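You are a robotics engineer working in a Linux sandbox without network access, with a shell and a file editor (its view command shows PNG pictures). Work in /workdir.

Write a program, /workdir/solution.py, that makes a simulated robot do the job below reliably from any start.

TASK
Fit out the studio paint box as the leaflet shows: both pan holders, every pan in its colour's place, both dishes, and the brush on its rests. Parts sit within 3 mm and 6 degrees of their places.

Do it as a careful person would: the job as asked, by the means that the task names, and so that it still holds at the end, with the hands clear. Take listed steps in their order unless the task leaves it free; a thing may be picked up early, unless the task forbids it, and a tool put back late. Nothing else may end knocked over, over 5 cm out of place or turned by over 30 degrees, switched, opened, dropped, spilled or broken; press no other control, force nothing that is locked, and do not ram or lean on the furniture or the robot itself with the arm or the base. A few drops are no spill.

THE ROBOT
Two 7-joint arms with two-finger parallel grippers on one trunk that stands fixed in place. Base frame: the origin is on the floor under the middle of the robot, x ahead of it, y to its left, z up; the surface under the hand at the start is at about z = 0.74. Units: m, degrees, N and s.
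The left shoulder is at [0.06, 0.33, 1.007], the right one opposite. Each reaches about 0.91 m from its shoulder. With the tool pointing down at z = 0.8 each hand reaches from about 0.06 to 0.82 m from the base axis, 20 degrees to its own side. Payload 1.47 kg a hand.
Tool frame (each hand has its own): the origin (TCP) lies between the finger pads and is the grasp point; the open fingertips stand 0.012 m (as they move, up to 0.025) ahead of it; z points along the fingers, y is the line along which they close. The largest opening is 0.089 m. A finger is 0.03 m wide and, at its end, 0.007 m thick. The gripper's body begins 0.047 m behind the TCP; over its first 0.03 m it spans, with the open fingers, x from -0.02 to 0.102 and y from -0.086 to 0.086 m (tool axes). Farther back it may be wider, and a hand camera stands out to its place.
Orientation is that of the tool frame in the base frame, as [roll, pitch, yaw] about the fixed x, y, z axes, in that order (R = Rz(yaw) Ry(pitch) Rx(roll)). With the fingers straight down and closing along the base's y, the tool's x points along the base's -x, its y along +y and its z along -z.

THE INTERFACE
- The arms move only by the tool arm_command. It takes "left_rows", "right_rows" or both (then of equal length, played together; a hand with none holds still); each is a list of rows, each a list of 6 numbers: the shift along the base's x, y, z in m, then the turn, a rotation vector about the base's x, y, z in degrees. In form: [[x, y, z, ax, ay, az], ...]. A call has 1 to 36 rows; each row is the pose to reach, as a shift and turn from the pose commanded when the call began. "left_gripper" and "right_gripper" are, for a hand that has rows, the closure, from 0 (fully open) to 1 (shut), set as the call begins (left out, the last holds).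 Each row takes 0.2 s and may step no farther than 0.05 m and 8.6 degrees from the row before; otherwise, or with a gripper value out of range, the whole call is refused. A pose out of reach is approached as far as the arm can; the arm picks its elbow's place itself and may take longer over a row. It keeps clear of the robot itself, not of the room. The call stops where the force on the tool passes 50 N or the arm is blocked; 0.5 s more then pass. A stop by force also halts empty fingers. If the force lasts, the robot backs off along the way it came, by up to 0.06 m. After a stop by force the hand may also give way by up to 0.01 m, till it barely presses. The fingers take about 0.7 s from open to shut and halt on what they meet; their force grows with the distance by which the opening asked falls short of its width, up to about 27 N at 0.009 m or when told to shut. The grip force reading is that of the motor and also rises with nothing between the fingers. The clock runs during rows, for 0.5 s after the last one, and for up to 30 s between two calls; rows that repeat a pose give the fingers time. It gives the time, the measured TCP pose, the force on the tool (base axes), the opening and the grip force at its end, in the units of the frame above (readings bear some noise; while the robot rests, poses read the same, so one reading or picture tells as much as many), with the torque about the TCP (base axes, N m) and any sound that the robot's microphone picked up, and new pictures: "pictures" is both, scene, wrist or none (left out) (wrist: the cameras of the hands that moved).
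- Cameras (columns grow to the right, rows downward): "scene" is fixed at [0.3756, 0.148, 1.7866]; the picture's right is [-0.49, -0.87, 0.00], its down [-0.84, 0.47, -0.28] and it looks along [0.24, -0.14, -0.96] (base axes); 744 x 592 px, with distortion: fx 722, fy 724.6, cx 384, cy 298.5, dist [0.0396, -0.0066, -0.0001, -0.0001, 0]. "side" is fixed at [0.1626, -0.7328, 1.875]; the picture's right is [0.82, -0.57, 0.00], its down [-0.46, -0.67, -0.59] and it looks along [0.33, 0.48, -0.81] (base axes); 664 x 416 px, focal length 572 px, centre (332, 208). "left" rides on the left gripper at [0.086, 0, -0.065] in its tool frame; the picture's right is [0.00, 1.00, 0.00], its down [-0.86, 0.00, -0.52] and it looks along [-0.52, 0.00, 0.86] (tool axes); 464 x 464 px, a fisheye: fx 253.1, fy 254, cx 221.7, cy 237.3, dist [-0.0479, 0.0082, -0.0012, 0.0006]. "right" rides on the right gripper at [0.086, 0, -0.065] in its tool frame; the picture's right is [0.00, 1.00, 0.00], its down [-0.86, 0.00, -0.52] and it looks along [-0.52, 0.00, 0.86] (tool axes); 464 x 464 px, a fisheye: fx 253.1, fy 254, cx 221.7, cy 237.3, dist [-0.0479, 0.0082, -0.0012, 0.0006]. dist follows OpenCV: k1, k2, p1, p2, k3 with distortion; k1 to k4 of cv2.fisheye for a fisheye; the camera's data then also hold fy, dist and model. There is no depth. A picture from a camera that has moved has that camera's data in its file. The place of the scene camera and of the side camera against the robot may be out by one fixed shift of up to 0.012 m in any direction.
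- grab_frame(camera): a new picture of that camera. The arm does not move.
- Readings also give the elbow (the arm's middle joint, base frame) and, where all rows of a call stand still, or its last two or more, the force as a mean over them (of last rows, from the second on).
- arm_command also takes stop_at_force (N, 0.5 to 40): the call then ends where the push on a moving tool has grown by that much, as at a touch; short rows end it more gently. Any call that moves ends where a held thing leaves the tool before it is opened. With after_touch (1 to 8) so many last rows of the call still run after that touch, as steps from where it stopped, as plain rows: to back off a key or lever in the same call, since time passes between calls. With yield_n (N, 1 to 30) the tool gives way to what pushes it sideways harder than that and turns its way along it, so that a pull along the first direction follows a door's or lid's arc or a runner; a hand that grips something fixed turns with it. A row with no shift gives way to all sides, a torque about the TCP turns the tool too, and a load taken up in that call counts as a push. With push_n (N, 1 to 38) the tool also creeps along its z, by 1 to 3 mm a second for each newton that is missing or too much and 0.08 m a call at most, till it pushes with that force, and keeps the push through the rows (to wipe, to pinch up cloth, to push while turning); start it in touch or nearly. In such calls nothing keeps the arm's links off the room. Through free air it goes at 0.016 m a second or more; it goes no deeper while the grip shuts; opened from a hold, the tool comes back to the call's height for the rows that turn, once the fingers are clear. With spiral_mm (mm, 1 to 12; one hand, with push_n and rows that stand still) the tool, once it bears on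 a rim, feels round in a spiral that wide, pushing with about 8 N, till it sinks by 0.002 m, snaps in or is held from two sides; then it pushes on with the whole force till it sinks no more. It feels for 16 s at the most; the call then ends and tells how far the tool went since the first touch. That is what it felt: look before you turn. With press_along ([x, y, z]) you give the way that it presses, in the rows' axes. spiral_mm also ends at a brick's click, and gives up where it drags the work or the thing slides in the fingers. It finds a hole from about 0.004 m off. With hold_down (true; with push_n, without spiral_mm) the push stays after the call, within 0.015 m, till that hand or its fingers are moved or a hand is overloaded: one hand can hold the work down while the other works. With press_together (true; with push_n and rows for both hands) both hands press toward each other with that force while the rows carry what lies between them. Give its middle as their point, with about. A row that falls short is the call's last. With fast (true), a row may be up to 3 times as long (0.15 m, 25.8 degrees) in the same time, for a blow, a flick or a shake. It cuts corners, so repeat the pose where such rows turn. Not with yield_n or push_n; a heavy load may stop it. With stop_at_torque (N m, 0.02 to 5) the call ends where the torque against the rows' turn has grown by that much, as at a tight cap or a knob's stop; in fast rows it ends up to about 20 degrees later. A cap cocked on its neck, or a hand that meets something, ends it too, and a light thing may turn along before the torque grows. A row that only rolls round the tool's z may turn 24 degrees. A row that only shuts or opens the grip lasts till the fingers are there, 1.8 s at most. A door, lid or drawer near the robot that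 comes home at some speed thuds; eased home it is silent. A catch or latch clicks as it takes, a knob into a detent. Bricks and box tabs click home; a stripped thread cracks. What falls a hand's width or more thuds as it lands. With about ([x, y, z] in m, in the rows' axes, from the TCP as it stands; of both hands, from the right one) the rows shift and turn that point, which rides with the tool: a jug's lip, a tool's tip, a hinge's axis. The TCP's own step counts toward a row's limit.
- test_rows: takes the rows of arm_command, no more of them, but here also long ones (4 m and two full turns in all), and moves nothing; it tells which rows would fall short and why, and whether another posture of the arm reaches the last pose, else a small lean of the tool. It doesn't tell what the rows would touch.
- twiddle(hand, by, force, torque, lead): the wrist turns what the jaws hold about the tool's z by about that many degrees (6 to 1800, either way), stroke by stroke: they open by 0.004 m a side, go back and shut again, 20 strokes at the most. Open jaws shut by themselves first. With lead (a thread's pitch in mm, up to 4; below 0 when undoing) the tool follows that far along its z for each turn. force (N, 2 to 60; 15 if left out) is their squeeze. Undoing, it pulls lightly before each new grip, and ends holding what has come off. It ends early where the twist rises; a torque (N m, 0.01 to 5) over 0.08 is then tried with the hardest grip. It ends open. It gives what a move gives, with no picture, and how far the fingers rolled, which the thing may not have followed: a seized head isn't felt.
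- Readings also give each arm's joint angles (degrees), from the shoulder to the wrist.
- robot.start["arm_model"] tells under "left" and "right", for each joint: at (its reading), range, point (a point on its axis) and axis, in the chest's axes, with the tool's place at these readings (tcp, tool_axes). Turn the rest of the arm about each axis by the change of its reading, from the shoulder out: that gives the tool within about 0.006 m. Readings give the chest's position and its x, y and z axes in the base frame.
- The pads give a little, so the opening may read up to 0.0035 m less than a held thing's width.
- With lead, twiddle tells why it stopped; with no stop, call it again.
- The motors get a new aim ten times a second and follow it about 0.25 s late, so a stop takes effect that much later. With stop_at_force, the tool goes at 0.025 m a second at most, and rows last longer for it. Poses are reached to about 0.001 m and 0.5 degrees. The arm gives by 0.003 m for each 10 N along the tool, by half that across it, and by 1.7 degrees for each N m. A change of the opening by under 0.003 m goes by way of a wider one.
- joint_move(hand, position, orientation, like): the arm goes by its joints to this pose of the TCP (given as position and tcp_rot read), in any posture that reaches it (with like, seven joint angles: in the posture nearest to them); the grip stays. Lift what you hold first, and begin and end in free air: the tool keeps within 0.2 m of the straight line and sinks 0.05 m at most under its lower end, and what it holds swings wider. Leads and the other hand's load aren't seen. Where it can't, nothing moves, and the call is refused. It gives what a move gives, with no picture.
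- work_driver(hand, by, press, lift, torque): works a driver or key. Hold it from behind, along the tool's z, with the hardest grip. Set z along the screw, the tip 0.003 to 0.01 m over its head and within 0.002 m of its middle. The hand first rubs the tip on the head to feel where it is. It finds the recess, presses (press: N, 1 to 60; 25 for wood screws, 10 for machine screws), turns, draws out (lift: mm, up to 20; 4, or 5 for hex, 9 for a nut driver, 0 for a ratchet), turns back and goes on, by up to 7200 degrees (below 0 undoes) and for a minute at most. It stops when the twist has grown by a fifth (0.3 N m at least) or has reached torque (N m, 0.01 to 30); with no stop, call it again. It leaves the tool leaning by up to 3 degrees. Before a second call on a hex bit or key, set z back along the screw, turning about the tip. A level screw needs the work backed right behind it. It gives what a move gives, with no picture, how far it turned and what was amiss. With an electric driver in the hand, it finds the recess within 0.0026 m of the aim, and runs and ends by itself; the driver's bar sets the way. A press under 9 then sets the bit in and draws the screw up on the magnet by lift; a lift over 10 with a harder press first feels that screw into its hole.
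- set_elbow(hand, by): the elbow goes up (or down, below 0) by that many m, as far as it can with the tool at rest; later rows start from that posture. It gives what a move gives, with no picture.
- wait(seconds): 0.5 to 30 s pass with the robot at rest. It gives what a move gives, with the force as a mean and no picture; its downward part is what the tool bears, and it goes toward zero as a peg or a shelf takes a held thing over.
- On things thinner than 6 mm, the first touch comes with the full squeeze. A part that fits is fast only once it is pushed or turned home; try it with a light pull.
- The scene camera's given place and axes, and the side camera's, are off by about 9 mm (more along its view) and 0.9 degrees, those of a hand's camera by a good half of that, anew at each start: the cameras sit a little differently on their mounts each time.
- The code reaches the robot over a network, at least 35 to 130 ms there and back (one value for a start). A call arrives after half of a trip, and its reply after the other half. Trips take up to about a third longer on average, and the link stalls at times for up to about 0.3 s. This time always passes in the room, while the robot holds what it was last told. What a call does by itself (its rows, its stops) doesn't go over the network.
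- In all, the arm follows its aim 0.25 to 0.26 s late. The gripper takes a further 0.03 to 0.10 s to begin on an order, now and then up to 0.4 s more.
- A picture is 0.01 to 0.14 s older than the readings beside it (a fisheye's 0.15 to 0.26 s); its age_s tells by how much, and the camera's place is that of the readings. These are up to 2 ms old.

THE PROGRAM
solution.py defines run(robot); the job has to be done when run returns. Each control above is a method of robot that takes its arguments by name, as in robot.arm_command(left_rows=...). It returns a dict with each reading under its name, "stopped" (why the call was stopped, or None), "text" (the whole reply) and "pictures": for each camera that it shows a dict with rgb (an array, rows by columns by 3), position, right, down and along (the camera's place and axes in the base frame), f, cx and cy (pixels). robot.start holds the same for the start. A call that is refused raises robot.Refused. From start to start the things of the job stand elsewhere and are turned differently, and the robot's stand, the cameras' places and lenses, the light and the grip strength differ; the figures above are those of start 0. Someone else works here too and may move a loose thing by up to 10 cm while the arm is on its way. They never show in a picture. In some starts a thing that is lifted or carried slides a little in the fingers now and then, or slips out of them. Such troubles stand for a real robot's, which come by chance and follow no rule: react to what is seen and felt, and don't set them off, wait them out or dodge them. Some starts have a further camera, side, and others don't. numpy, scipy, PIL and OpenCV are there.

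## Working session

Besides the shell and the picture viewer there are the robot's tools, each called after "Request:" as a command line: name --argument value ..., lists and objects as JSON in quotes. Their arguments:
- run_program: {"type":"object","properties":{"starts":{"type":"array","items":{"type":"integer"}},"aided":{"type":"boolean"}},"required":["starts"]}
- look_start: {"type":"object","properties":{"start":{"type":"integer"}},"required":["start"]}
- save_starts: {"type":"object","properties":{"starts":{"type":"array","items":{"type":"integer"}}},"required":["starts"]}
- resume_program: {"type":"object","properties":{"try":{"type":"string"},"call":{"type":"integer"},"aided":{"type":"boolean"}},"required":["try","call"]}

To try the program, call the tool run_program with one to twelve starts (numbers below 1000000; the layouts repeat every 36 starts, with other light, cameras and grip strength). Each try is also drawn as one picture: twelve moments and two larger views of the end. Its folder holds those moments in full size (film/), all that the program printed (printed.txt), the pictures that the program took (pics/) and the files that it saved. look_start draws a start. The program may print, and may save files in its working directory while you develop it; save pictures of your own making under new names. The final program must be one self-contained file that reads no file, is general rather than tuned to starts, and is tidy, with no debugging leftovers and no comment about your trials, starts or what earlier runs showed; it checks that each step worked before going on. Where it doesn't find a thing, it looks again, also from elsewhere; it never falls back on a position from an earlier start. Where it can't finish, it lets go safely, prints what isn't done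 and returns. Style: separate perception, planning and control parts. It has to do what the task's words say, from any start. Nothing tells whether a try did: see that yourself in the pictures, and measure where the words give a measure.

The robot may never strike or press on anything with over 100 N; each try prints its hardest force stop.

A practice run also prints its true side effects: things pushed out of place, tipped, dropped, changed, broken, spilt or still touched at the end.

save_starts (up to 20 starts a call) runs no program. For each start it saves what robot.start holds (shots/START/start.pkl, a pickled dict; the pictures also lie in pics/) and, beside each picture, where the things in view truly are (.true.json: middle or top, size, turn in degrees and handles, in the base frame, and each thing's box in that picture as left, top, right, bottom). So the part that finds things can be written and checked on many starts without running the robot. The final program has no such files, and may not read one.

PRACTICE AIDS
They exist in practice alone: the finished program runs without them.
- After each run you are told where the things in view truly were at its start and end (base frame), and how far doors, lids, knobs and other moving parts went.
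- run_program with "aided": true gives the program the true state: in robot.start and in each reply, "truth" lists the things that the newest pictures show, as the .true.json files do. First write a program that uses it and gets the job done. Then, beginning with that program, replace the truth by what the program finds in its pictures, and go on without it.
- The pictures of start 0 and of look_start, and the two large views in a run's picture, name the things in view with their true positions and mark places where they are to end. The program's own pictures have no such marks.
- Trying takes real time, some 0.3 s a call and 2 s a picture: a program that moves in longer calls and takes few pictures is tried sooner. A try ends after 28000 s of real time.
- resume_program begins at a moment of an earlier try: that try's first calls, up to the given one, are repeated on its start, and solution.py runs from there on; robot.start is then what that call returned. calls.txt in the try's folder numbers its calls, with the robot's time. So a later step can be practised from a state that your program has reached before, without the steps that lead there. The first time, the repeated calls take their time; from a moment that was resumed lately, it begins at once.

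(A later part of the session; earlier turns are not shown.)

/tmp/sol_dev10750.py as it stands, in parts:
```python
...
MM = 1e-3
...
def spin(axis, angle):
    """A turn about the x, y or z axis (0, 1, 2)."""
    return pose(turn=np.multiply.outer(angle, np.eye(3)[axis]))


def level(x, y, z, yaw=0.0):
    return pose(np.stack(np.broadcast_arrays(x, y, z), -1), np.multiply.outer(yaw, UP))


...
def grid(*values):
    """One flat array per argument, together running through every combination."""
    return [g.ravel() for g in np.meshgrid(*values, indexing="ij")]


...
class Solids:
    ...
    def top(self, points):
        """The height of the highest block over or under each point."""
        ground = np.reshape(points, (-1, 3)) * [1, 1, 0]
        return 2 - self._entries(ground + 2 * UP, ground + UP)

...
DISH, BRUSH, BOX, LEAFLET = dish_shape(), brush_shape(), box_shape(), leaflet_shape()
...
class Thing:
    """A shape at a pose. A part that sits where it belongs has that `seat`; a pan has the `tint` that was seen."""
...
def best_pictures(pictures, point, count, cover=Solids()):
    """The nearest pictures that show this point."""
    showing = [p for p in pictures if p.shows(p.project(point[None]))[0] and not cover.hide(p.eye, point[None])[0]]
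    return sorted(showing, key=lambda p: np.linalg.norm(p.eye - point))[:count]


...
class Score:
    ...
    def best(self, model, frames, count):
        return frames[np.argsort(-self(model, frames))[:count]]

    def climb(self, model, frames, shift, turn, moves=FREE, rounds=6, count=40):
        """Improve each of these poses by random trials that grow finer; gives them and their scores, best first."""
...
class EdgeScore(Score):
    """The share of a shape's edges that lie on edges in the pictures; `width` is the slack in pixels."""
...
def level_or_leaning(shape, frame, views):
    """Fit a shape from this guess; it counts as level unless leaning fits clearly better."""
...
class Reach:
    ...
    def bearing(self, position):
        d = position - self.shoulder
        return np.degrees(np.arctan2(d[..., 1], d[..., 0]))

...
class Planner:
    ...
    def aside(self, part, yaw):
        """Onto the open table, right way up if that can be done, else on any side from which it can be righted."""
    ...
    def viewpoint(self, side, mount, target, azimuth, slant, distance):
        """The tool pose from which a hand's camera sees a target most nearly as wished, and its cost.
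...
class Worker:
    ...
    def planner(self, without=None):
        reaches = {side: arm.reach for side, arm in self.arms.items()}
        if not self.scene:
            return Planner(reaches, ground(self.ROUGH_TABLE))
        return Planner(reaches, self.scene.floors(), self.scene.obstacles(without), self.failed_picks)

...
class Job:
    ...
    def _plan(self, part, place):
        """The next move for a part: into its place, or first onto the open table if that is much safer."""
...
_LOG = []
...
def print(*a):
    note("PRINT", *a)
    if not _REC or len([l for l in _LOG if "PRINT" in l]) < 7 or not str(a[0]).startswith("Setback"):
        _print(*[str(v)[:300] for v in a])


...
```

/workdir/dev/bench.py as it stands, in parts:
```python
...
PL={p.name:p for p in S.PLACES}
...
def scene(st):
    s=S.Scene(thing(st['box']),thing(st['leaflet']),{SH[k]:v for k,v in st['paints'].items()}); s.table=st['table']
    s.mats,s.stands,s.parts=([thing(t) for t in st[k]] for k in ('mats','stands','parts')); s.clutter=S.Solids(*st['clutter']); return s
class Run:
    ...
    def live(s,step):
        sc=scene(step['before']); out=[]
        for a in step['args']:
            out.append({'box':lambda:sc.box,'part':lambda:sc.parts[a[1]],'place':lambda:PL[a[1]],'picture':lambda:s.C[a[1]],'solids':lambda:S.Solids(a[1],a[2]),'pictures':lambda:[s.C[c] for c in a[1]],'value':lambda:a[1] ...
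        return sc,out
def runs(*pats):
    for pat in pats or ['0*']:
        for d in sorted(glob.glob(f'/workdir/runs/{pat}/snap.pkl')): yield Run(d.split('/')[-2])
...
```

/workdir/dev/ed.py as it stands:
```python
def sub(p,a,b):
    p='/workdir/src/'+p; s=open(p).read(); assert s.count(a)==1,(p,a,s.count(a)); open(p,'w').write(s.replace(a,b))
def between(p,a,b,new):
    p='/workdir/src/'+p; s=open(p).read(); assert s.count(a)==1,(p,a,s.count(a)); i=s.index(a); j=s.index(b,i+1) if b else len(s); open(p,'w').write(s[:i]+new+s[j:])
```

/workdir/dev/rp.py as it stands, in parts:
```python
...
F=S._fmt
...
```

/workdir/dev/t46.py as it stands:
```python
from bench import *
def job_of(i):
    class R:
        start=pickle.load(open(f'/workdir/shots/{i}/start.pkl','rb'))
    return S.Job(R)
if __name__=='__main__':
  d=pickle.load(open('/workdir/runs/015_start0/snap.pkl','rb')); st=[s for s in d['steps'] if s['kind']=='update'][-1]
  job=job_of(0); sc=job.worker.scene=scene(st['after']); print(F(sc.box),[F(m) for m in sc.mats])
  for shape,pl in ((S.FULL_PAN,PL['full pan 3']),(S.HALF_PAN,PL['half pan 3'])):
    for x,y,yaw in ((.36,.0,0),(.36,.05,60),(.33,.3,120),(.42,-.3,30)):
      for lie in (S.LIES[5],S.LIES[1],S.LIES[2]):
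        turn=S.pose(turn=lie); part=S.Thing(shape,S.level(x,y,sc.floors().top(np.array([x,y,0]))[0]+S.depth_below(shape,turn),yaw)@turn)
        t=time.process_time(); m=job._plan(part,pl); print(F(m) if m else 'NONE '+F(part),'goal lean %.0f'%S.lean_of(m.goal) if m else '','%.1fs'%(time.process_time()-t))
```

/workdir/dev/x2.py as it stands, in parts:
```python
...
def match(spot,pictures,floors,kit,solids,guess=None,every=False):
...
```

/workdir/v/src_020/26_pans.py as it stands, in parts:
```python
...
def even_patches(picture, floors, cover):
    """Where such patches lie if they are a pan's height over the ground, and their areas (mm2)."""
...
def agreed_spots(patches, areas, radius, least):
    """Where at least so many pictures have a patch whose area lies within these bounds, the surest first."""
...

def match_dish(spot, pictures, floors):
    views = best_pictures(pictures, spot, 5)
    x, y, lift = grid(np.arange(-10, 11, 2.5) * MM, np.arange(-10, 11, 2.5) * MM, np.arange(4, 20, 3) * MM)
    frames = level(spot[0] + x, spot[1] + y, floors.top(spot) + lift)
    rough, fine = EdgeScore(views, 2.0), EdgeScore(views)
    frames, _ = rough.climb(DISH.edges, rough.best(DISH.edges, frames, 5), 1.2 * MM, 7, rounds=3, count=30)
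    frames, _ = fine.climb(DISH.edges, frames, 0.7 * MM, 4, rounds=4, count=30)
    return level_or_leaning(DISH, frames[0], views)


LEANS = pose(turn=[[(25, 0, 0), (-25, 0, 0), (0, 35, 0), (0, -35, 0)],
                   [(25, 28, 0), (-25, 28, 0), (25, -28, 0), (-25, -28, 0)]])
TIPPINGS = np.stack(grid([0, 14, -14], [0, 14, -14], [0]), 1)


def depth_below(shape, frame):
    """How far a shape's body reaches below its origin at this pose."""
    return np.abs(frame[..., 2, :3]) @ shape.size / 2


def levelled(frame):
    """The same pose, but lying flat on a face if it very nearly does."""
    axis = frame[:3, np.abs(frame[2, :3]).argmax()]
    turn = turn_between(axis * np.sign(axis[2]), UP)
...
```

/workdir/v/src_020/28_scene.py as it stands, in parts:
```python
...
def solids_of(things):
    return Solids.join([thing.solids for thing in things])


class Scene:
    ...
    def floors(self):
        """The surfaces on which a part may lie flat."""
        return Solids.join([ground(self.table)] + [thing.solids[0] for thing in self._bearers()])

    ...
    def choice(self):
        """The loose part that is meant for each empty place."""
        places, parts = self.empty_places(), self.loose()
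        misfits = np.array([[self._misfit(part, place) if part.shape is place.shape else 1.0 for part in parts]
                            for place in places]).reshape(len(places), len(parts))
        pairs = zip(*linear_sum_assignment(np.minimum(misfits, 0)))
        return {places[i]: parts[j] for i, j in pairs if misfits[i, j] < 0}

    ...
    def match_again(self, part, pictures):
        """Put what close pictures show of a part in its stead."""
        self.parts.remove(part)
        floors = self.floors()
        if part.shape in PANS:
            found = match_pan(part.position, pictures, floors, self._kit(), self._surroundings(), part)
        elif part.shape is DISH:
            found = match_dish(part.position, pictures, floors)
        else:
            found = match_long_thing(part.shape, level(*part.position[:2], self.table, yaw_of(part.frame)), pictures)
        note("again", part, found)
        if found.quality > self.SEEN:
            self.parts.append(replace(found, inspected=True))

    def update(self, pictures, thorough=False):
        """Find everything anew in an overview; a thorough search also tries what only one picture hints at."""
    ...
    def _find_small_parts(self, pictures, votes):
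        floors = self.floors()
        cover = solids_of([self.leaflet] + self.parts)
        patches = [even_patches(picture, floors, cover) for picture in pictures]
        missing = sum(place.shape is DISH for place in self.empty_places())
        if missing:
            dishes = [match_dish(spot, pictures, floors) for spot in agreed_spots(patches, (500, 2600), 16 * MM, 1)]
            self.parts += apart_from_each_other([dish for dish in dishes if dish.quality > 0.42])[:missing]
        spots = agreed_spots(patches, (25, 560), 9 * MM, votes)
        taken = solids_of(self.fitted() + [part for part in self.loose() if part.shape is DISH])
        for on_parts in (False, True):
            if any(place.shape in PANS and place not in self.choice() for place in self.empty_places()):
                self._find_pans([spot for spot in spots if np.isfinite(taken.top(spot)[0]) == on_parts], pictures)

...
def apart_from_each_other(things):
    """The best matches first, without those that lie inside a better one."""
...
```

```bash
cd /workdir/dev && python - <<'EOF'
from ed import *
between('26_pans.py','def match_dish','LEANS = pose','''def match_dish(spot, pictures, floors):
    """The dish that the pictures show best near a spot: about level, or else tipped steeply against something."""
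    views = best_pictures(pictures, spot, 5)
    rough, fine = EdgeScore(views, 2.0), EdgeScore(views)

    def search(first, frames):
        frames, _ = rough.climb(DISH.edges, first.best(DISH.edges, frames, 5), 1.5 * MM, 7, rounds=3, count=30)
        frames, _ = fine.climb(DISH.edges, frames, 0.7 * MM, 4, rounds=4, count=30)
        return level_or_leaning(DISH, frames[0], views)

    shifts = np.arange(-10, 11, 2.5) * MM
    x, y, lift = grid(shifts, shifts, np.arange(4, 20, 3) * MM)
    dish = search(rough, level(spot[0] + x, spot[1] + y, floors.top(spot) + lift))
    tops = floors.top(spot + 3 * np.c_[x, y, 0 * x])
    if dish.quality > 0.55 or np.ptp(tops) < 2 * MM:
        return dish
    shifts = np.arange(-14, 15, 4) * MM
    x, y, lift, yaw, lean = grid(shifts, shifts, np.arange(16, 32, 5) * MM, np.arange(0, 360, 30), [28, 48])
    tipped = search(EdgeScore(views[:3], 2.8), level(spot[0] + x, spot[1] + y, tops.min() + lift, yaw) @ spin(1, lean))
    return max(dish, tipped, key=lambda match: match.quality)


''')
sub('28_scene.py','(500, 2600)','(350, 2600)')
EOF
cat > t61.py <<'EOF'
from bench import *
for R in runs(*sys.argv[1:]):
  for st in R.steps:
    if st['kind']!='update': continue
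    sc,a=R.live(st); P=a[0]; sc=scene(st['after']); sc.parts=[p for p in sc.parts if p.seat or p.shape not in S.PANS+(S.DISH,)]
    fl=sc.floors(); cover=S.solids_of([sc.leaflet]+sc.parts); t=time.process_time()
    pat=[S.even_patches(p,fl,cover) for p in P]
    D=S.apart_from_each_other([S.match_dish(s,P,fl) for s in S.agreed_spots(pat,(350,2600),16*S.MM,1)])
    print(R.name,st['call'],'%.0fs'%(time.process_time()-t),[F(d)[6:-1] for d in D[:4]],flush=True)
EOF
python t61.py 020_start19; cat /tmp/s1.txt /tmp/s2.txt | grep -v Setb
```

```text
020_start19 35 4s ['722.1,96.7,749.3 y10 l0 q0.70', '453.9,-79.1,749.5 y-2 l0 q0.62', '502.1,21.8,743.1 y3 l0 q0.35', '717.9,444.8,748.5 y7 l0 q0.28']
020_start19 89 9s ['722.1,96.8,749.2 y6 l0 q0.64', '454.0,-79.1,749.0 y-7 l0 q0.61', '603.7,29.3,764.2 y11 l49 q0.33', '569.6,189.3,770.8 y177 l46 q0.32']
020_start19 285 5s ['562.8,164.5,777.4 y3 l0 q0.75', '454.1,-78.9,749.2 y-2 l0 q0.61', '616.2,116.2,767.2 y-174 l44 q0.42', '570.6,104.0,775.4 y151 l50 q0.39']
020_start19 346 9s ['562.6,164.2,777.3 y-12 l0 q0.78', '453.8,-79.4,749.5 y4 l0 q0.71', '604.7,115.8,757.5 y-20 l33 q0.38', '565.6,100.6,772.8 y-150 l63 q0.38']
020_start19 433 7s ['453.9,-79.1,749.4 y5 l0 q0.70', '370.6,30.3,749.7 y-9 l0 q0.61', '605.8,117.3,754.0 y-42 l34 q0.40', '504.2,188.5,744.9 y82 l0 q0.32']
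020_start19 487 4s ['486.6,-21.0,761.7 y-109 l47 q0.51', '615.4,116.2,761.8 y-175 l43 q0.44', '570.0,188.4,771.1 y-175 l48 q0.39', '514.0,-504.4,746.8 y-6 l24 q0.22']
020_start19 518 4s ['486.8,-21.1,761.6 y-81 l47 q0.56', '615.6,115.7,762.4 y-138 l44 q0.43', '491.4,102.3,770.1 y177 l52 q0.27', '513.9,-504.9,744.6 y-8 l38 q0.26']
020_start19 568 6s ['486.6,-21.1,760.8 y-83 l47 q0.52', '605.8,116.8,754.2 y-42 l34 q0.39', '502.5,22.4,744.2 y-6 l0 q0.36', '490.6,116.2,752.0 y-164 l48 q0.29']
020_start19 615 6s ['487.1,-21.3,760.9 y-82 l47 q0.50', '606.0,117.4,752.7 y-22 l33 q0.40', '502.4,22.3,744.7 y1 l0 q0.35', '550.4,11.4,755.2 y10 l58 q0.27']
020_start19 665 8s ['486.6,-21.1,761.3 y-91 l47 q0.52', '605.7,117.6,754.4 y0 l34 q0.39', '502.5,22.3,744.6 y-9 l0 q0.36', '603.7,192.0,770.5 y-66 l46 q0.35']
020_start19 117 684 685
```

```bash
cd /workdir/dev && python - <<'EOF'
from ed import *
sub('28_scene.py','''        if found.quality > self.SEEN:
''','''        if found.quality > (self.CLEAR if part.shape is DISH else self.SEEN):
''')
EOF
cat > t62.py <<'EOF'
from bench import *
from t46 import job_of
R=Run('020_start19'); job=job_of(19)
st=[s for s in R.steps if s['kind']=='update' and s['call']==518][0]
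sc,a=R.live(st); sc.update(*a); job.worker.scene=sc; print(F(sc))
part=sc.choice()[PL['dish 2']]
sc.match_again(part,[R.C[c] for c in R.C if 665<c<680][:6]); print(S._LOG[-1]); part=sc.choice()[PL['dish 2']]
m=job._plan(part,PL['dish 2']); print(F(m) if m else None)
# pans near the robot
for x,y in ((.215,0),(.229,.02),(.22,.2),(.22,.33),(.22,-.45),(.25,.33),(.28,-.3),(.3,.62)):
    for yaw in (0,50):
        p=S.Thing(S.FULL_PAN,S.level(x,y,sc.table+.005,yaw)); m=job.worker.planner().aside(p,0); pl=job.worker.planner()
        print(x,y,F(m)[:150] if m else None,[min(round(float(pl.viewpoint(s,job.worker.arms[s].camera.mount,p.position,job.worker.arms[s].reach.bearing(p.position)+t,26,.16)[1]),1) for s in S.SIDES) for t in (-110,0,110)])
EOF
python t62.py
```

```text
   brush <brush 503.8,106.6,768.5 y-91 l0 q0.66>
   dish 2 <dish 486.8,-21.1,761.6 y-81 l47 q0.56>
   - <cradle 503.8,106.6,757.5 y-91 l0 q1.00>
   - <strip 711.1,302.2,753.2 y90 l0 q0.84>
   - <strip 711.4,422.4,752.8 y90 l0 q0.78>
   - <mat 640.2,362.3,742.9 y-0 l0 q0.93>
   - <mat 639.3,-161.8,742.9 y90 l0 q0.91>
   - <box 553.5,104.7,756.4 y-91 l0 q0.96>
   - <leaflet 779.2,94.7,738.4 y-91 l0 q0.98>
   missing [] clutter 74
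0 again <dish 486.8,-21.1,761.6 y-81 l47 q0.56> <dish 484.2,-25.6,752.7 y-1 l14 q0.26>Traceback (most recent call last):
  File "/workdir/dev/t62.py", line 7, in <module>
    sc.match_again(part,[R.C[c] for c in R.C if 665<c<680][:6]); print(S._LOG[-1]); part=sc.choice()[PL['dish 2']]
                                                                                         ~~~~~~~~~~~^^^^^^^^^^^^^^
KeyError: Place(name='dish 2', shape=Shape(name='dish', size=array([0.054, 0.054, 0.022]), edges=Edges(ends=array([[[ 2.72227500e-02,  0.00000000e+00,  9.50000000e-03],
        [ 2.58903738e-02,  8.41229238e-03,  9.50000000e-03]],

       [[ 2.58903738e-02,  8.41229238e-03,  9.50000000e-03],
        [ 2.20236674e-02,  1.60011310e-02,  9.50000000e-03]],

       [[ 2.20236674e-02,  1.60011310e-02,  9.50000000e-03],
        [ 1.60011310e-02,  2.20236674e-02,  9.50000000e-03]],

       [[ 1.60011310e-02,  2.20236674e-02,  9.50000000e-03],
        [ 8.41229238e-03,  2.58903738e-02,  9.50000000e-03]],

       [[ 8.41229238e-03,  2.58903738e-02,  9.50000000e-03],
        [ 1.66691268e-18,  2.72227500e-02,  9.50000000e-03]],

       [[ 1.66691268e-18,  2.72227500e-02,  9.50000000e-03],
        [-8.41229238e-03,  2.58903738e-02,  9.50000000e-03]],

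       [[-8.41229238e-03,  2.58903738e-02,  9.50000000e-03],
        [-1.60011310e-02,  2.20236674e-02,  9.50000000e-03]],

       [[-1.60011310e-02,  2.20236674e-02,  9.50000000e-03],
        [-2.20236674e-02,  1.60011310e-02,  9.50000000e-03]],

       [[-2.20236674e-02,  1.60011310e-02,  9.50000000e-03],
        [-2.58903738e-02,  8.41229238e-03,  9.50000000e-03]],

       [[-2.58903738e-02,  8.41229238e-03,  9.50000000e-03],
        [-2.72227500e-02,  3.33382537e-18,  9.50000000e-03]],

       [[-2.72227500e-02,  3.33382537e-18,  9.50000000e-03],
        [-2.58903738e-02, -8.41229238e-03,  9.50000000e-03]],

       [[-2.58903738e-02, -8.41229238e-03,  9.50000000e-03],
        [-2.20236674e-02, -1.60011310e-02,  9.50000000e-03]],

       [[-2.20236674e-02, -1.60011310e-02,  9.50000000e-03],
        [-1.60011310e-02, -2.20236674e-02,  9.50000000e-03]],

       [[-1.60011310e-02, -2.20236674e-02,  9.50000000e-03],
        [-8.41229238e-03, -2.58903738e-02,  9.50000000e-03]],

       [[-8.41229238e-03, -2.58903738e-02,  9.50000000e-03],
        [-5.00073805e-18, -2.72227500e-02,  9.50000000e-03]],

       [[-5.00073805e-18, -2.72227500e-02,  9.50000000e-03],
        [ 8.41229238e-03, -2.58903738e-02,  9.50000000e-03]],

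       [[ 8.41229238e-03, -2.58903738e-02,  9.50000000e-03],
        [ 1.60011310e-02, -2.20236674e-02,  9.50000000e-03]],

       [[ 1.60011310e-02, -2.20236674e-02,  9.50000000e-03],
        [ 2.20236674e-02, -1.60011310e-02,  9.50000000e-03]],

       [[ 2.20236674e-02, -1.60011310e-02,  9.50000000e-03],
        [ 2.58903738e-02, -8.41229238e-03,  9.50000000e-03]],

       [[ 2.58903738e-02, -8.41229238e-03,  9.50000000e-03],
        [ 2.72227500e-02,  0.00000000e+00,  9.50000000e-03]],

       [[ 2.25342142e-02, -7.32181004e-03,  1.05000000e-02],
        [ 1.91687475e-02, -1.39269103e-02,  1.05000000e-02]],

       [[ 1.91687475e-02, -1.39269103e-02,  1.05000000e-02],
        [ 1.39269103e-02, -1.91687475e-02,  1.05000000e-02]],

       [[ 1.39269103e-02, -1.91687475e-02,  1.05000000e-02],
        [ 7.32181004e-03, -2.25342142e-02,  1.05000000e-02]],

       [[ 7.32181004e-03, -2.25342142e-02,  1.05000000e-02],
        [-4.35249423e-18, -2.36938750e-02,  1.05000000e-02]],

       [[-4.35249423e-18, -2.36938750e-02,  1.05000000e-02],
        [-7.32181004e-03, -2.25342142e-02,  1.05000000e-02]],

       [[-7.32181004e-03, -2.25342142e-02,  1.05000000e-02],
        [-1.39269103e-02, -1.91687475e-02,  1.05000000e-02]],

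       [[-1.39269103e-02, -1.91687475e-02,  1.05000000e-02],
        [-1.91687475e-02, -1.39269103e-02,  1.05000000e-02]],

       [[-1.91687475e-02, -1.39269103e-02,  1.05000000e-02],
        [-2.25342142e-02, -7.32181004e-03,  1.05000000e-02]],

       [[-2.25342142e-02, -7.32181004e-03,  1.05000000e-02],
        [-2.36938750e-02,  2.90166282e-18,  1.05000000e-02]],

       [[-2.36938750e-02,  2.90166282e-18,  1.05000000e-02],
        [-2.25342142e-02,  7.32181004e-03,  1.05000000e-02]],

       [[-2.25342142e-02,  7.32181004e-03,  1.05000000e-02],
        [-1.91687475e-02,  1.39269103e-02,  1.05000000e-02]],

       [[-1.91687475e-02,  1.39269103e-02,  1.05000000e-02],
        [-1.39269103e-02,  1.91687475e-02,  1.05000000e-02]],

       [[-1.39269103e-02,  1.91687475e-02,  1.05000000e-02],
        [-7.32181004e-03,  2.25342142e-02,  1.05000000e-02]],

       [[-7.32181004e-03,  2.25342142e-02,  1.05000000e-02],
        [ 1.45083141e-18,  2.36938750e-02,  1.05000000e-02]],

       [[ 1.45083141e-18,  2.36938750e-02,  1.05000000e-02],
        [ 7.32181004e-03,  2.25342142e-02,  1.05000000e-02]],

       [[ 7.32181004e-03,  2.25342142e-02,  1.05000000e-02],
        [ 1.39269103e-02,  1.91687475e-02,  1.05000000e-02]],

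       [[ 1.39269103e-02,  1.91687475e-02,  1.05000000e-02],
        [ 1.91687475e-02,  1.39269103e-02,  1.05000000e-02]],

       [[ 1.91687475e-02,  1.39269103e-02,  1.05000000e-02],
        [ 2.25342142e-02,  7.32181004e-03,  1.05000000e-02]],

       [[ 2.25342142e-02,  7.32181004e-03,  1.05000000e-02],
        [ 2.36938750e-02,  0.00000000e+00,  1.05000000e-02]],

       [[ 2.36938750e-02,  0.00000000e+00,  1.05000000e-02],
        [ 2.25342142e-02, -7.32181004e-03,  1.05000000e-02]]]), faces=array([[[ 0.        ,  0.        ,  1.        ],
        [ 0.98768834,  0.15643447, -0.        ]],

       [[ 0.        ,  0.        ,  1.        ],
        [ 0.89100652,  0.4539905 , -0.        ]],

       [[ 0.        ,  0.        ,  1.        ],
        [ 0.70710678,  0.70710678, -0.        ]],

       [[ 0.        ,  0.        ,  1.        ],
        [ 0.4539905 ,  0.89100652, -0.        ]],

       [[ 0.        ,  0.        ,  1.        ],
        [ 0.15643447,  0.98768834, -0.        ]],

       [[ 0.        ,  0.        ,  1.        ],
        [-0.15643447,  0.98768834,  0.        ]],

       [[ 0.        ,  0.        ,  1.        ],
        [-0.4539905 ,  0.89100652,  0.        ]],

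       [[ 0.        ,  0.        ,  1.        ],
        [-0.70710678,  0.70710678,  0.        ]],

       [[ 0.        ,  0.        ,  1.        ],
        [-0.89100652,  0.4539905 ,  0.        ]],

       [[ 0.        ,  0.        ,  1.        ],
        [-0.98768834,  0.15643447,  0.        ]],

       [[ 0.        ,  0.        ,  1.        ],
        [-0.98768834, -0.15643447,  0.        ]],

       [[ 0.        ,  0.        ,  1.        ],
        [-0.89100652, -0.4539905 ,  0.        ]],

       [[ 0.        ,  0.        ,  1.        ],
        [-0.70710678, -0.70710678,  0.        ]],

       [[ 0.        ,  0.        ,  1.        ],
        [-0.4539905 , -0.89100652,  0.        ]],

       [[ 0.        ,  0.        ,  1.        ],
        [-0.15643447, -0.98768834,  0.        ]],

       [[ 0.        ,  0.        ,  1.        ],
        [ 0.15643447, -0.98768834,  0.        ]],

       [[ 0.        ,  0.        ,  1.        ],
        [ 0.4539905 , -0.89100652,  0.        ]],

       [[ 0.        ,  0.        ,  1.        ],
        [ 0.70710678, -0.70710678,  0.        ]],

       [[ 0.        ,  0.        ,  1.        ],
        [ 0.89100652, -0.4539905 ,  0.        ]],

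       [[ 0.        ,  0.        ,  1.        ],
        [ 0.98768834, -0.15643447,  0.        ]],

       [[ 0.        ,  0.        ,  1.        ],
        [-0.89100652,  0.4539905 ,  0.        ]],

       [[ 0.        ,  0.        ,  1.        ],
        [-0.70710678,  0.70710678,  0.        ]],

       [[ 0.        ,  0.        ,  1.        ],
        [-0.4539905 ,  0.89100652,  0.        ]],

       [[ 0.        ,  0.        ,  1.        ],
        [-0.15643447,  0.98768834,  0.        ]],

       [[ 0.        ,  0.        ,  1.        ],
        [ 0.15643447,  0.98768834, -0.        ]],

       [[ 0.        ,  0.        ,  1.        ],
        [ 0.4539905 ,  0.89100652, -0.        ]],

       [[ 0.        ,  0.        ,  1.        ],
        [ 0.70710678,  0.70710678, -0.        ]],

       [[ 0.        ,  0.        ,  1.        ],
        [ 0.89100652,  0.4539905 , -0.        ]],

       [[ 0.        ,  0.        ,  1.        ],
        [ 0.98768834,  0.15643447, -0.        ]],

       [[ 0.        ,  0.        ,  1.        ],
        [ 0.98768834, -0.15643447,  0.        ]],

       [[ 0.        ,  0.        ,  1.        ],
        [ 0.89100652, -0.4539905 ,  0.        ]],

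       [[ 0.        ,  0.        ,  1.        ],
        [ 0.70710678, -0.70710678,  0.        ]],

       [[ 0.        ,  0.        ,  1.        ],
        [ 0.4539905 , -0.89100652,  0.        ]],

       [[ 0.        ,  0.        ,  1.        ],
        [ 0.15643447, -0.98768834,  0.        ]],

       [[ 0.        ,  0.        ,  1.        ],
        [-0.15643447, -0.98768834,  0.        ]],

       [[ 0.        ,  0.        ,  1.        ],
        [-0.4539905 , -0.89100652,  0.        ]],

       [[ 0.        ,  0.        ,  1.        ],
        [-0.70710678, -0.70710678,  0.        ]],

       [[ 0.        ,  0.        ,  1.        ],
        [-0.89100652, -0.4539905 ,  0.        ]],

       [[ 0.        ,  0.        ,  1.        ],
        [-0.98768834, -0.15643447,  0.        ]],

       [[ 0.        ,  0.        ,  1.        ],
        [-0.98768834,  0.15643447,  0.        ]]]), signs=array([1, 1, 1, 1, 1, 1, 1, 1, 1, 1, 1, 1, 1, 1, 1, 1, 1, 1, 1, 1, 1, 1,
       1, 1, 1, 1, 1, 1, 1, 1, 1, 1, 1, 1, 1, 1, 1, 1, 1, 1]), channels=array([[1., 0., 0.],
       [0., 1., 0.],
       [0., 0., 1.]], dtype=float32), turned=False), solids=<sol_dev.Solids object at 0x7fdf99e97930>, period=1.0), frame=array([[ 1.   ,  0.   ,  0.   ,  0.083],
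       [ 0.   ,  1.   ,  0.   , -0.05 ],
       [ 0.   ,  0.   ,  1.   ,  0.007],
       [ 0.   ,  0.   ,  0.   ,  1.   ]]), step=5, pocket=None, within=None)
```

```bash
cd /workdir; ls; wc -l src/*.py; cat dev/plans.py | cut -c1-300; cat /tmp/s1.txt /tmp/s2.txt | tail -5; ls runs/020_*/snap.pkl
```

```text
data
dev
pics
runs
shots
solution.py
src
start0
v
   210 src/00_head.py
    38 src/10_hand.py
   242 src/12_shapes.py
    89 src/20_camera.py
   223 src/22_fit.py
   211 src/24_find.py
   155 src/26_pans.py
   304 src/28_scene.py
    92 src/30_reach.py
    85 src/32_grips.py
   197 src/34_plan.py
   115 src/40_control.py
   374 src/50_job.py
  2335 total


_SIGNS.update({(0.4508, 0.1053, 1.0482): 5, (0.4092, 0.216, 1.0218): 8, (0.4353, 0.1576, 1.024): 9, (0.4377, 0.1503, 1.0227): 13, (0.3823, 0.0858, 1.059): 14, (0.3793, 0.0969, 1.0714): 16, (0.4303, 0.1705, 1.0151): 19, (0.4234, 0.187, 1.0632): 21, (0.4553, 0.0831, 1.0043): 26})
_PLANS.update({5: {'full pan holder': 0.5, 'half pan holder': 0.9, 'dish 1': 0.6, 'dish 2': 0.9}, 8: {'brush': 0.5, 'dish 1': 1.0, 'full pan 7': 0.85, 'half pan 8': 0.85}, 9: {'full pan 5': 0.9, 'full pan 7': 0.95, 'half pan 7': 0.9, 'half pan 8': 0.95, 'half pan 1': 0.7}, 13: {'full pan holder': 0.
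Setback: dropped on purpose.
Setback: no way was found to fill dish 2.
Setback: no way was found to fill dish 2.
Setback: no way was found to fill dish 2.
020_start19 117 684 685
runs/020_start19/snap.pkl
```

```bash
cd /workdir; cat src/50_job.py
```

```text
# ----------------------------------------------------------------------------------------------
# The job: getting about, looking and handling
# ----------------------------------------------------------------------------------------------

class Worker:
    """Both arms, of which one is out at a time, and the scene as far as they have seen it."""

    ROUGH_TABLE = 0.74
    OVERVIEW = [(x, y, slant) for x, slant, ys in ((0.41, 16, (0.5, 0.3, 0.1)), (0.6, 6, (0.1, 0.3, 0.5)),
                                                   (0.79, -6, (0.5, 0.3, 0.1))) for y in ys]
    WIDER_VIEW = [(x, y, slant) for x, slant, ys in ((0.33, 16, (0.6, 0.2, 0)), (0.51, 11, (0, 0.2, 0.4, 0.6)),
                                                     (0.7, 0, (0.6, 0.4, 0.2, 0)), (0.86, -10, (0.2, 0.4))) for y in ys]
    ALL_ROUND = ((0, 31), (70, 11), (105, -4), (0, -9), (-70, 11), (-105, -4))
    SCRUBS = np.array([1.0, 1.6, 2.3]) * MM
    MOST_SWIVEL = 65.0

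    def __init__(self, robot):
        self.arms = {side: Arm(robot, side) for side in SIDES}
        self.scene, self.busy, self.load = None, None, None
        self.failed_picks = []

    def planner(self, without=None):
        reaches = {side: arm.reach for side, arm in self.arms.items()}
        if not self.scene:
            return Planner(reaches, ground(self.ROUGH_TABLE))
        return Planner(reaches, self.scene.floors(), self.scene.obstacles(without), self.failed_picks)

    # Getting about

    def _rest(self, arm):
        return tool_pose([0.33, 0.48 * arm.reach.outward, self.ROUGH_TABLE + 0.24], 180 + 20 * arm.reach.outward)

    def _travel(self, arm, goal, opening=None, look=False, lift=0.0):
        """Take a hand to a pose by a free route, first straight up by `lift`."""
        load = padded_hand(min(arm.opening, opening or 1), max(arm.opening, opening or 0))
        if self.load:
            load = Solids.join([load, self.load.solids])
        path = self.planner().route(arm.side, above(arm.tool, lift), goal, load)
        if path is None:
            raise Trouble(f"the {arm.side} arm has no free route")
        return arm.follow(path, opening, look)

    def _reach_out(self, arm, goal, opening):
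        """Take an empty hand to a pose and give its picture from there; the other arm makes way."""
        if self.busy is not arm or arm.swivel > self.MOST_SWIVEL:
            self.park()
        self.busy = arm
        return self._travel(arm, goal, opening, look=True)

    def park(self):
        """Bring the arm that is out to its rest, in its usual posture."""
        arm, self.busy = self.busy, None
        if arm:
            try:
                self._travel(arm, self._rest(arm))
            except Trouble:
                arm.follow([above(arm.tool, 2 * HOVER)])
                arm.swing(self._rest(arm))
            if arm.swivel > self.MOST_SWIVEL / 2:
                with suppress(Trouble):
                    arm.swing(self._rest(arm))

    def withdraw(self):
        """Set down whatever is between the fingers, and take the hand away."""
        arm, load, self.load = self.busy, self.load, None
        if load and arm.opening > 5 * MM:
            arm.lower(above(arm.tool, -0.15))
        if load:
            arm.set_opening(min(arm.opening + 8 * MM, OPENINGS[-1]))
        if arm and arm.tool[2, 3] < self.ROUGH_TABLE + 0.1:
            arm.follow([above(arm.tool)], step=15 * MM)
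        self.park()

    # Looking

    def _in_turn(self):
        return sorted(self.arms.values(), key=lambda arm: arm is not self.busy)

    def _views(self, arm, wishes):
        """Pictures from the viewpoints nearest to these (target, azimuth, slant, distance)."""
        planner = self.planner()
        views = [planner.viewpoint(arm.side, arm.camera.mount, *wish) for wish in wishes]
        return [self._reach_out(arm, tool, OPENINGS[-2]) for tool, cost in views if np.isfinite(cost)]

    def _overview(self, spots, turn=0):
        pictures = []
        for arm in self._in_turn():
            sign = arm.reach.outward
            targets = [(np.array([x, y * sign, self.ROUGH_TABLE]), slant) for x, y, slant in spots]
            pictures += self._views(arm, [(target, arm.reach.bearing(target) + turn * sign, slant, 0.24)
                                          for target, slant in targets])
        return pictures

    def _round_the_box(self, box):
        pictures = []
        for arm in self._in_turn():
            bearing = arm.reach.bearing(box.position)
            pictures += self._views(arm, [(box.position, bearing + turn, tilt, 0.19) for turn, tilt in self.ALL_ROUND])
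        return pictures

    def _close_ups(self, part):
        """Pictures of a part from three sides, by the better arm for it; a pan on edge is seen front and back."""
        planner, point = self.planner(), part.position

        def wishes(arm):
            bearing, slant, turns = arm.reach.bearing(point), 26, np.array([-110, 0, 110])
            if part.shape in PANS and abs(lean_of(part.frame) - 90) < 35:
                front = wrap(np.degrees(np.arctan2(part.frame[1, 2], part.frame[0, 2])) - bearing, 180)
                slant, turns = 40, front - np.copysign([0, 90, 180], front)
            return [(point, bearing + turn, slant, 0.16) for turn in turns]

        def effort(arm):
            costs = [min(planner.viewpoint(arm.side, arm.camera.mount, *wish)[1], 10) for wish in wishes(arm)]
            return sum(costs) + 1.5 * (arm is not self.busy) + max(-point[1] * arm.reach.outward, 0) / 0.1

        arm = min(self.arms.values(), key=effort)
        return self._views(arm, wishes(arm))

    def get_to_know(self):
        """Find the box, fit the cameras' mounts on it, read the leaflet and find all the rest."""
        for arm in self.arms.values():
            arm.swing(self._rest(arm))
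        cameras, pictures = [arm.camera for arm in self.arms.values()], []
        for spots in (self.OVERVIEW, self.WIDER_VIEW):
            pictures += self._overview(spots)
            for camera in cameras:
                balance_colours(camera, pictures)
            if box := find_box(pictures, self.ROUGH_TABLE):
                pictures += self._round_the_box(box)
                calibrate(cameras, pictures, box)
                leaflet = find_leaflet(pictures, box.position[2] - BOX.size[2])
                if leaflet and box.quality > 0.5:
                    self.scene = Scene(box, leaflet, read_leaflet(pictures, leaflet))
                    self.scene.update(pictures)
                    note("scene", self.scene)
                    return
        raise Trouble("the box or the leaflet is nowhere to be seen")

    def survey(self, thorough=False):
        pictures = self._overview(self.OVERVIEW) + (self._overview(self.WIDER_VIEW, 60) if thorough else [])
        self.scene.update(pictures, thorough)
        note("scene", self.scene)

    def look_over(self):
        """Check from all sides that every part in the box sits as it should."""
        self.scene.check_kit(self._round_the_box(self.scene.box), closely=True)

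    def inspect(self, part, place=None):
        """Look at a part closely: does it sit in its place, or else how does it lie?"""
        pictures = self._close_ups(part)
        if not (place and self.scene.lies_at(part, place) and self.scene.confirm(part, place, pictures, closely=True)):
            self.scene.match_again(part, pictures)

    # Handling

    def _pick(self, arm, move):
        part, hover = move.part, above(move.part.frame @ move.pick)
        picture = self._reach_out(arm, hover, move.grips.opening)
        if arm.swivel > self.MOST_SWIVEL:
            picture = self._reach_out(arm, hover, move.grips.opening)
        if not self.scene.sight(part, picture):
            raise Trouble(f"the {part.shape.name} is not where it was seen")
        tool = part.frame @ move.pick
        try:
            self._grip(arm, move, tool)
        except Trouble:
            self.failed_picks.append(tool)
            raise

    def _grip(self, arm, move, tool):
        part = move.part
        if arm.lower(tool) and arm.height_over(tool) > 1.5 * MM:
            raise Trouble(f"the hand met something on its way down to the {part.shape.name}")
        arm.set_opening(0.0)
        self.scene.parts.remove(part)
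        self.load = Thing(part.shape, squared(inverse(arm.tool) @ part.frame, move.hold))
        note("held", self.load.frame @ move.hold, arm.opening / MM)
        self._check_hold(arm, move)

    def _check_hold(self, arm, move):
        if not move.holds(arm.opening):
            raise Trouble(f"the fingers do not hold the {move.part.shape.name} as they should")

    def _holding_at(self, frame):
        """The tool pose that has the held part at this pose."""
        return frame @ inverse(self.load.frame)

    def _insert(self, arm, move):
        """Bring the held part into its place, feeling for the hollow if it lands on the rim; true once it is home."""
        place, scene = move.place, self.scene
        picture = self._travel(arm, above(self._holding_at(scene.target(place) @ move.goal)), look=True,
                               lift=HOVER)
        self._check_hold(arm, move)
        if not scene.track(scene.base_of(place), picture, self.load.solids.at(arm.tool)):
            raise Trouble("the box is not where it was seen")
        home = self._holding_at(scene.target(place) @ move.goal)
        arm.feel_down(home, 9 * MM, 2 * MM)
        heights = [arm.height_over(home)]
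        note("insert", inverse(home) @ arm.tool)
        for width in self.SCRUBS:
            if 1.9 * MM < heights[-1] < 12 * MM and not has_sunk_home(place.shape, heights):
                arm.scrub(home, width)
                heights.append(arm.height_over(home))
                note("scrub", inverse(home) @ arm.tool)
        return has_sunk_home(place.shape, heights)

    def _set_down(self, arm, frame):
        tool = self._holding_at(frame)
        self._travel(arm, above(tool), lift=HOVER)
        arm.feel_down(tool, 5 * MM, 7 * MM)

    def _let_go(self, arm, move):
        """Open the fingers and draw the hand straight up; gives a picture from there."""
        move.part.frame, move.part.inspected = arm.tool @ self.load.frame, False
        arm.set_opening(move.grips.release)
        self.load = None
        self.scene.parts.append(move.part)
        return arm.follow([above(arm.tool)], look=True, step=15 * MM)

    def carry(self, move):
        """Make a transfer and check its outcome; a part that will not go home is set down on the table."""
        arm, part, place = self.arms[move.side], move.part, move.place
        note("carry", move)
        self._pick(arm, move)
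        source = arm.tool @ self.load.frame
        try:
            home = bool(place) and (self._insert(arm, move) or self._insert(arm, move))
        except Trouble:
            if move.holds(arm.opening):
                self._set_down(arm, source)
                self._let_go(arm, move)
            raise
        if not home:
            spot = self.planner().resting_spot(move, yaw_of(self.scene.box.frame)) if place else move.goal
            self._set_down(arm, source if spot is None else spot)
        picture = self._let_go(arm, move)
        if home and part.shape not in HOLDERS:
            self.scene.track(self.scene.base_of(place), picture)
            if self.scene.confirm(part, place, [picture]):
                return
        self.inspect(part, place)


def has_sunk_home(shape, heights):
    """Judge by the hand's heights over home, at the first touch and after each scrub.

    A small part that has slid in the fingers stands higher, but still drops into its hollow or stays there.
    """
    if heights[-1] <= 1.9 * MM:
        return True
    return shape not in HOLDERS and len(heights) > 1 and (heights[-1] < 2.9 * MM or heights[0] - heights[-1] > 3 * MM)


# ----------------------------------------------------------------------------------------------
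# The job: deciding what to do next
# ----------------------------------------------------------------------------------------------

class Stuck(Trouble):
    """With what is known of the scene, no move leads on."""


class Job:
    """Works through the leaflet's steps; after any setback the whole table is surveyed anew."""

    MOST_SETBACKS = 16
    MOST_TRIES = 10
    MOST_CHECKS = 3

    def __init__(self, robot):
        self.worker = Worker(robot)
        self.tries, self.checks = Counter(), 0
        self.uncovered = self.unchecked = False

    @property
    def scene(self):
        return self.worker.scene

    def _survey(self, thorough=False):
        self.worker.survey(thorough)
        self.uncovered = False

    def _carry(self, move):
        self.unchecked = True
        self.uncovered |= move.part.shape in HOLDERS
        self.worker.carry(move)

    def _plan(self, part, place):
        """The next move for a part: into its place, or first onto the open table if that is much safer."""
        planner, target = self.worker.planner(part), self.scene.target(place)
        direct = planner.to_place(part, place, target)
        if direct and (direct.cost < 1.2 or self.tries[place] >= 2):
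            return direct
        detour = planner.aside(part, yaw_of(target))
        return direct if direct and (not detour or direct.cost < detour.cost + 1.0) else detour

    def _clear_away(self, parts):
        """Inspect or move one of these parts; false if none can be moved."""
        for part in parts:
            if self.scene.doubtful(part):
                self.worker.inspect(part)
                return True
            if move := self.worker.planner(part).aside(part, yaw_of(self.scene.box.frame)):
                self._carry(move)
                return True
        return False

    def _advance(self, places):
        """Make one look or move toward filling these places."""
        scene, chosen = self.scene, self.scene.choice()
        wanted = [(place, chosen[place]) for place in places if place in chosen]
        for place, part in wanted:
            if scene.doubtful(part) or scene.lies_at(part, place) and not part.inspected:
                return self.worker.inspect(part, place)
            blockers = scene.blockers(place, part)
            move = not blockers and self._plan(part, place)
            self.tries[place] += bool(blockers or move)
            if move:
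                return self._carry(move)
            if self._clear_away(blockers):
                return None
        for part in scene.loose():
            if part not in chosen.values() and not part.inspected and len(wanted) < len(places):
                return self.worker.inspect(part)
        for place, part in wanted:
            self.tries[place] += 1
            if self._clear_away(scene.neighbours(part)):
                return None
        self.tries.update(dict.fromkeys(places, 3))
        raise Stuck("no way was found to fill " + names_of(places))

    def _next_places(self):
        """The empty places of the earliest step, without those that were given up."""
        places = [place for place in self.scene.empty_places() if self.tries[place] < self.MOST_TRIES
                  and (not place.within or self.scene.seated(place.within))]
        return [place for place in places if place.step == places[0].step]

    def _fill(self):
        """Fill the places, with a survey once the holders hide nothing any more and a check at the end."""
        while (places := self._next_places()) or self.unchecked and self.checks < self.MOST_CHECKS:
            if not places:
                self.worker.look_over()
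                self.checks, self.unchecked = self.checks + 1, False
            elif self.uncovered and places[0].shape not in HOLDERS:
                self._survey()
            else:
                self._advance(places)

    def work(self):
        setback = None
        for _ in range(self.MOST_SETBACKS):
            try:
                self.worker.withdraw()
                if self.scene:
                    self._survey(thorough=isinstance(setback, Stuck))
                else:
                    self.worker.get_to_know()
                self._fill()
                break
            except Trouble as trouble:
                print(f"Setback: {trouble}.")
                setback = trouble
        with suppress(Trouble):
            self.worker.withdraw()
        return self.scene.empty_places() if self.scene else PLACES


def names_of(places):
    return ", ".join(place.name for place in places)


def run(robot):
    empty = Job(robot).work()
    print(f"Not done: {names_of(empty)}." if empty else "The paint box is fitted out.")
```

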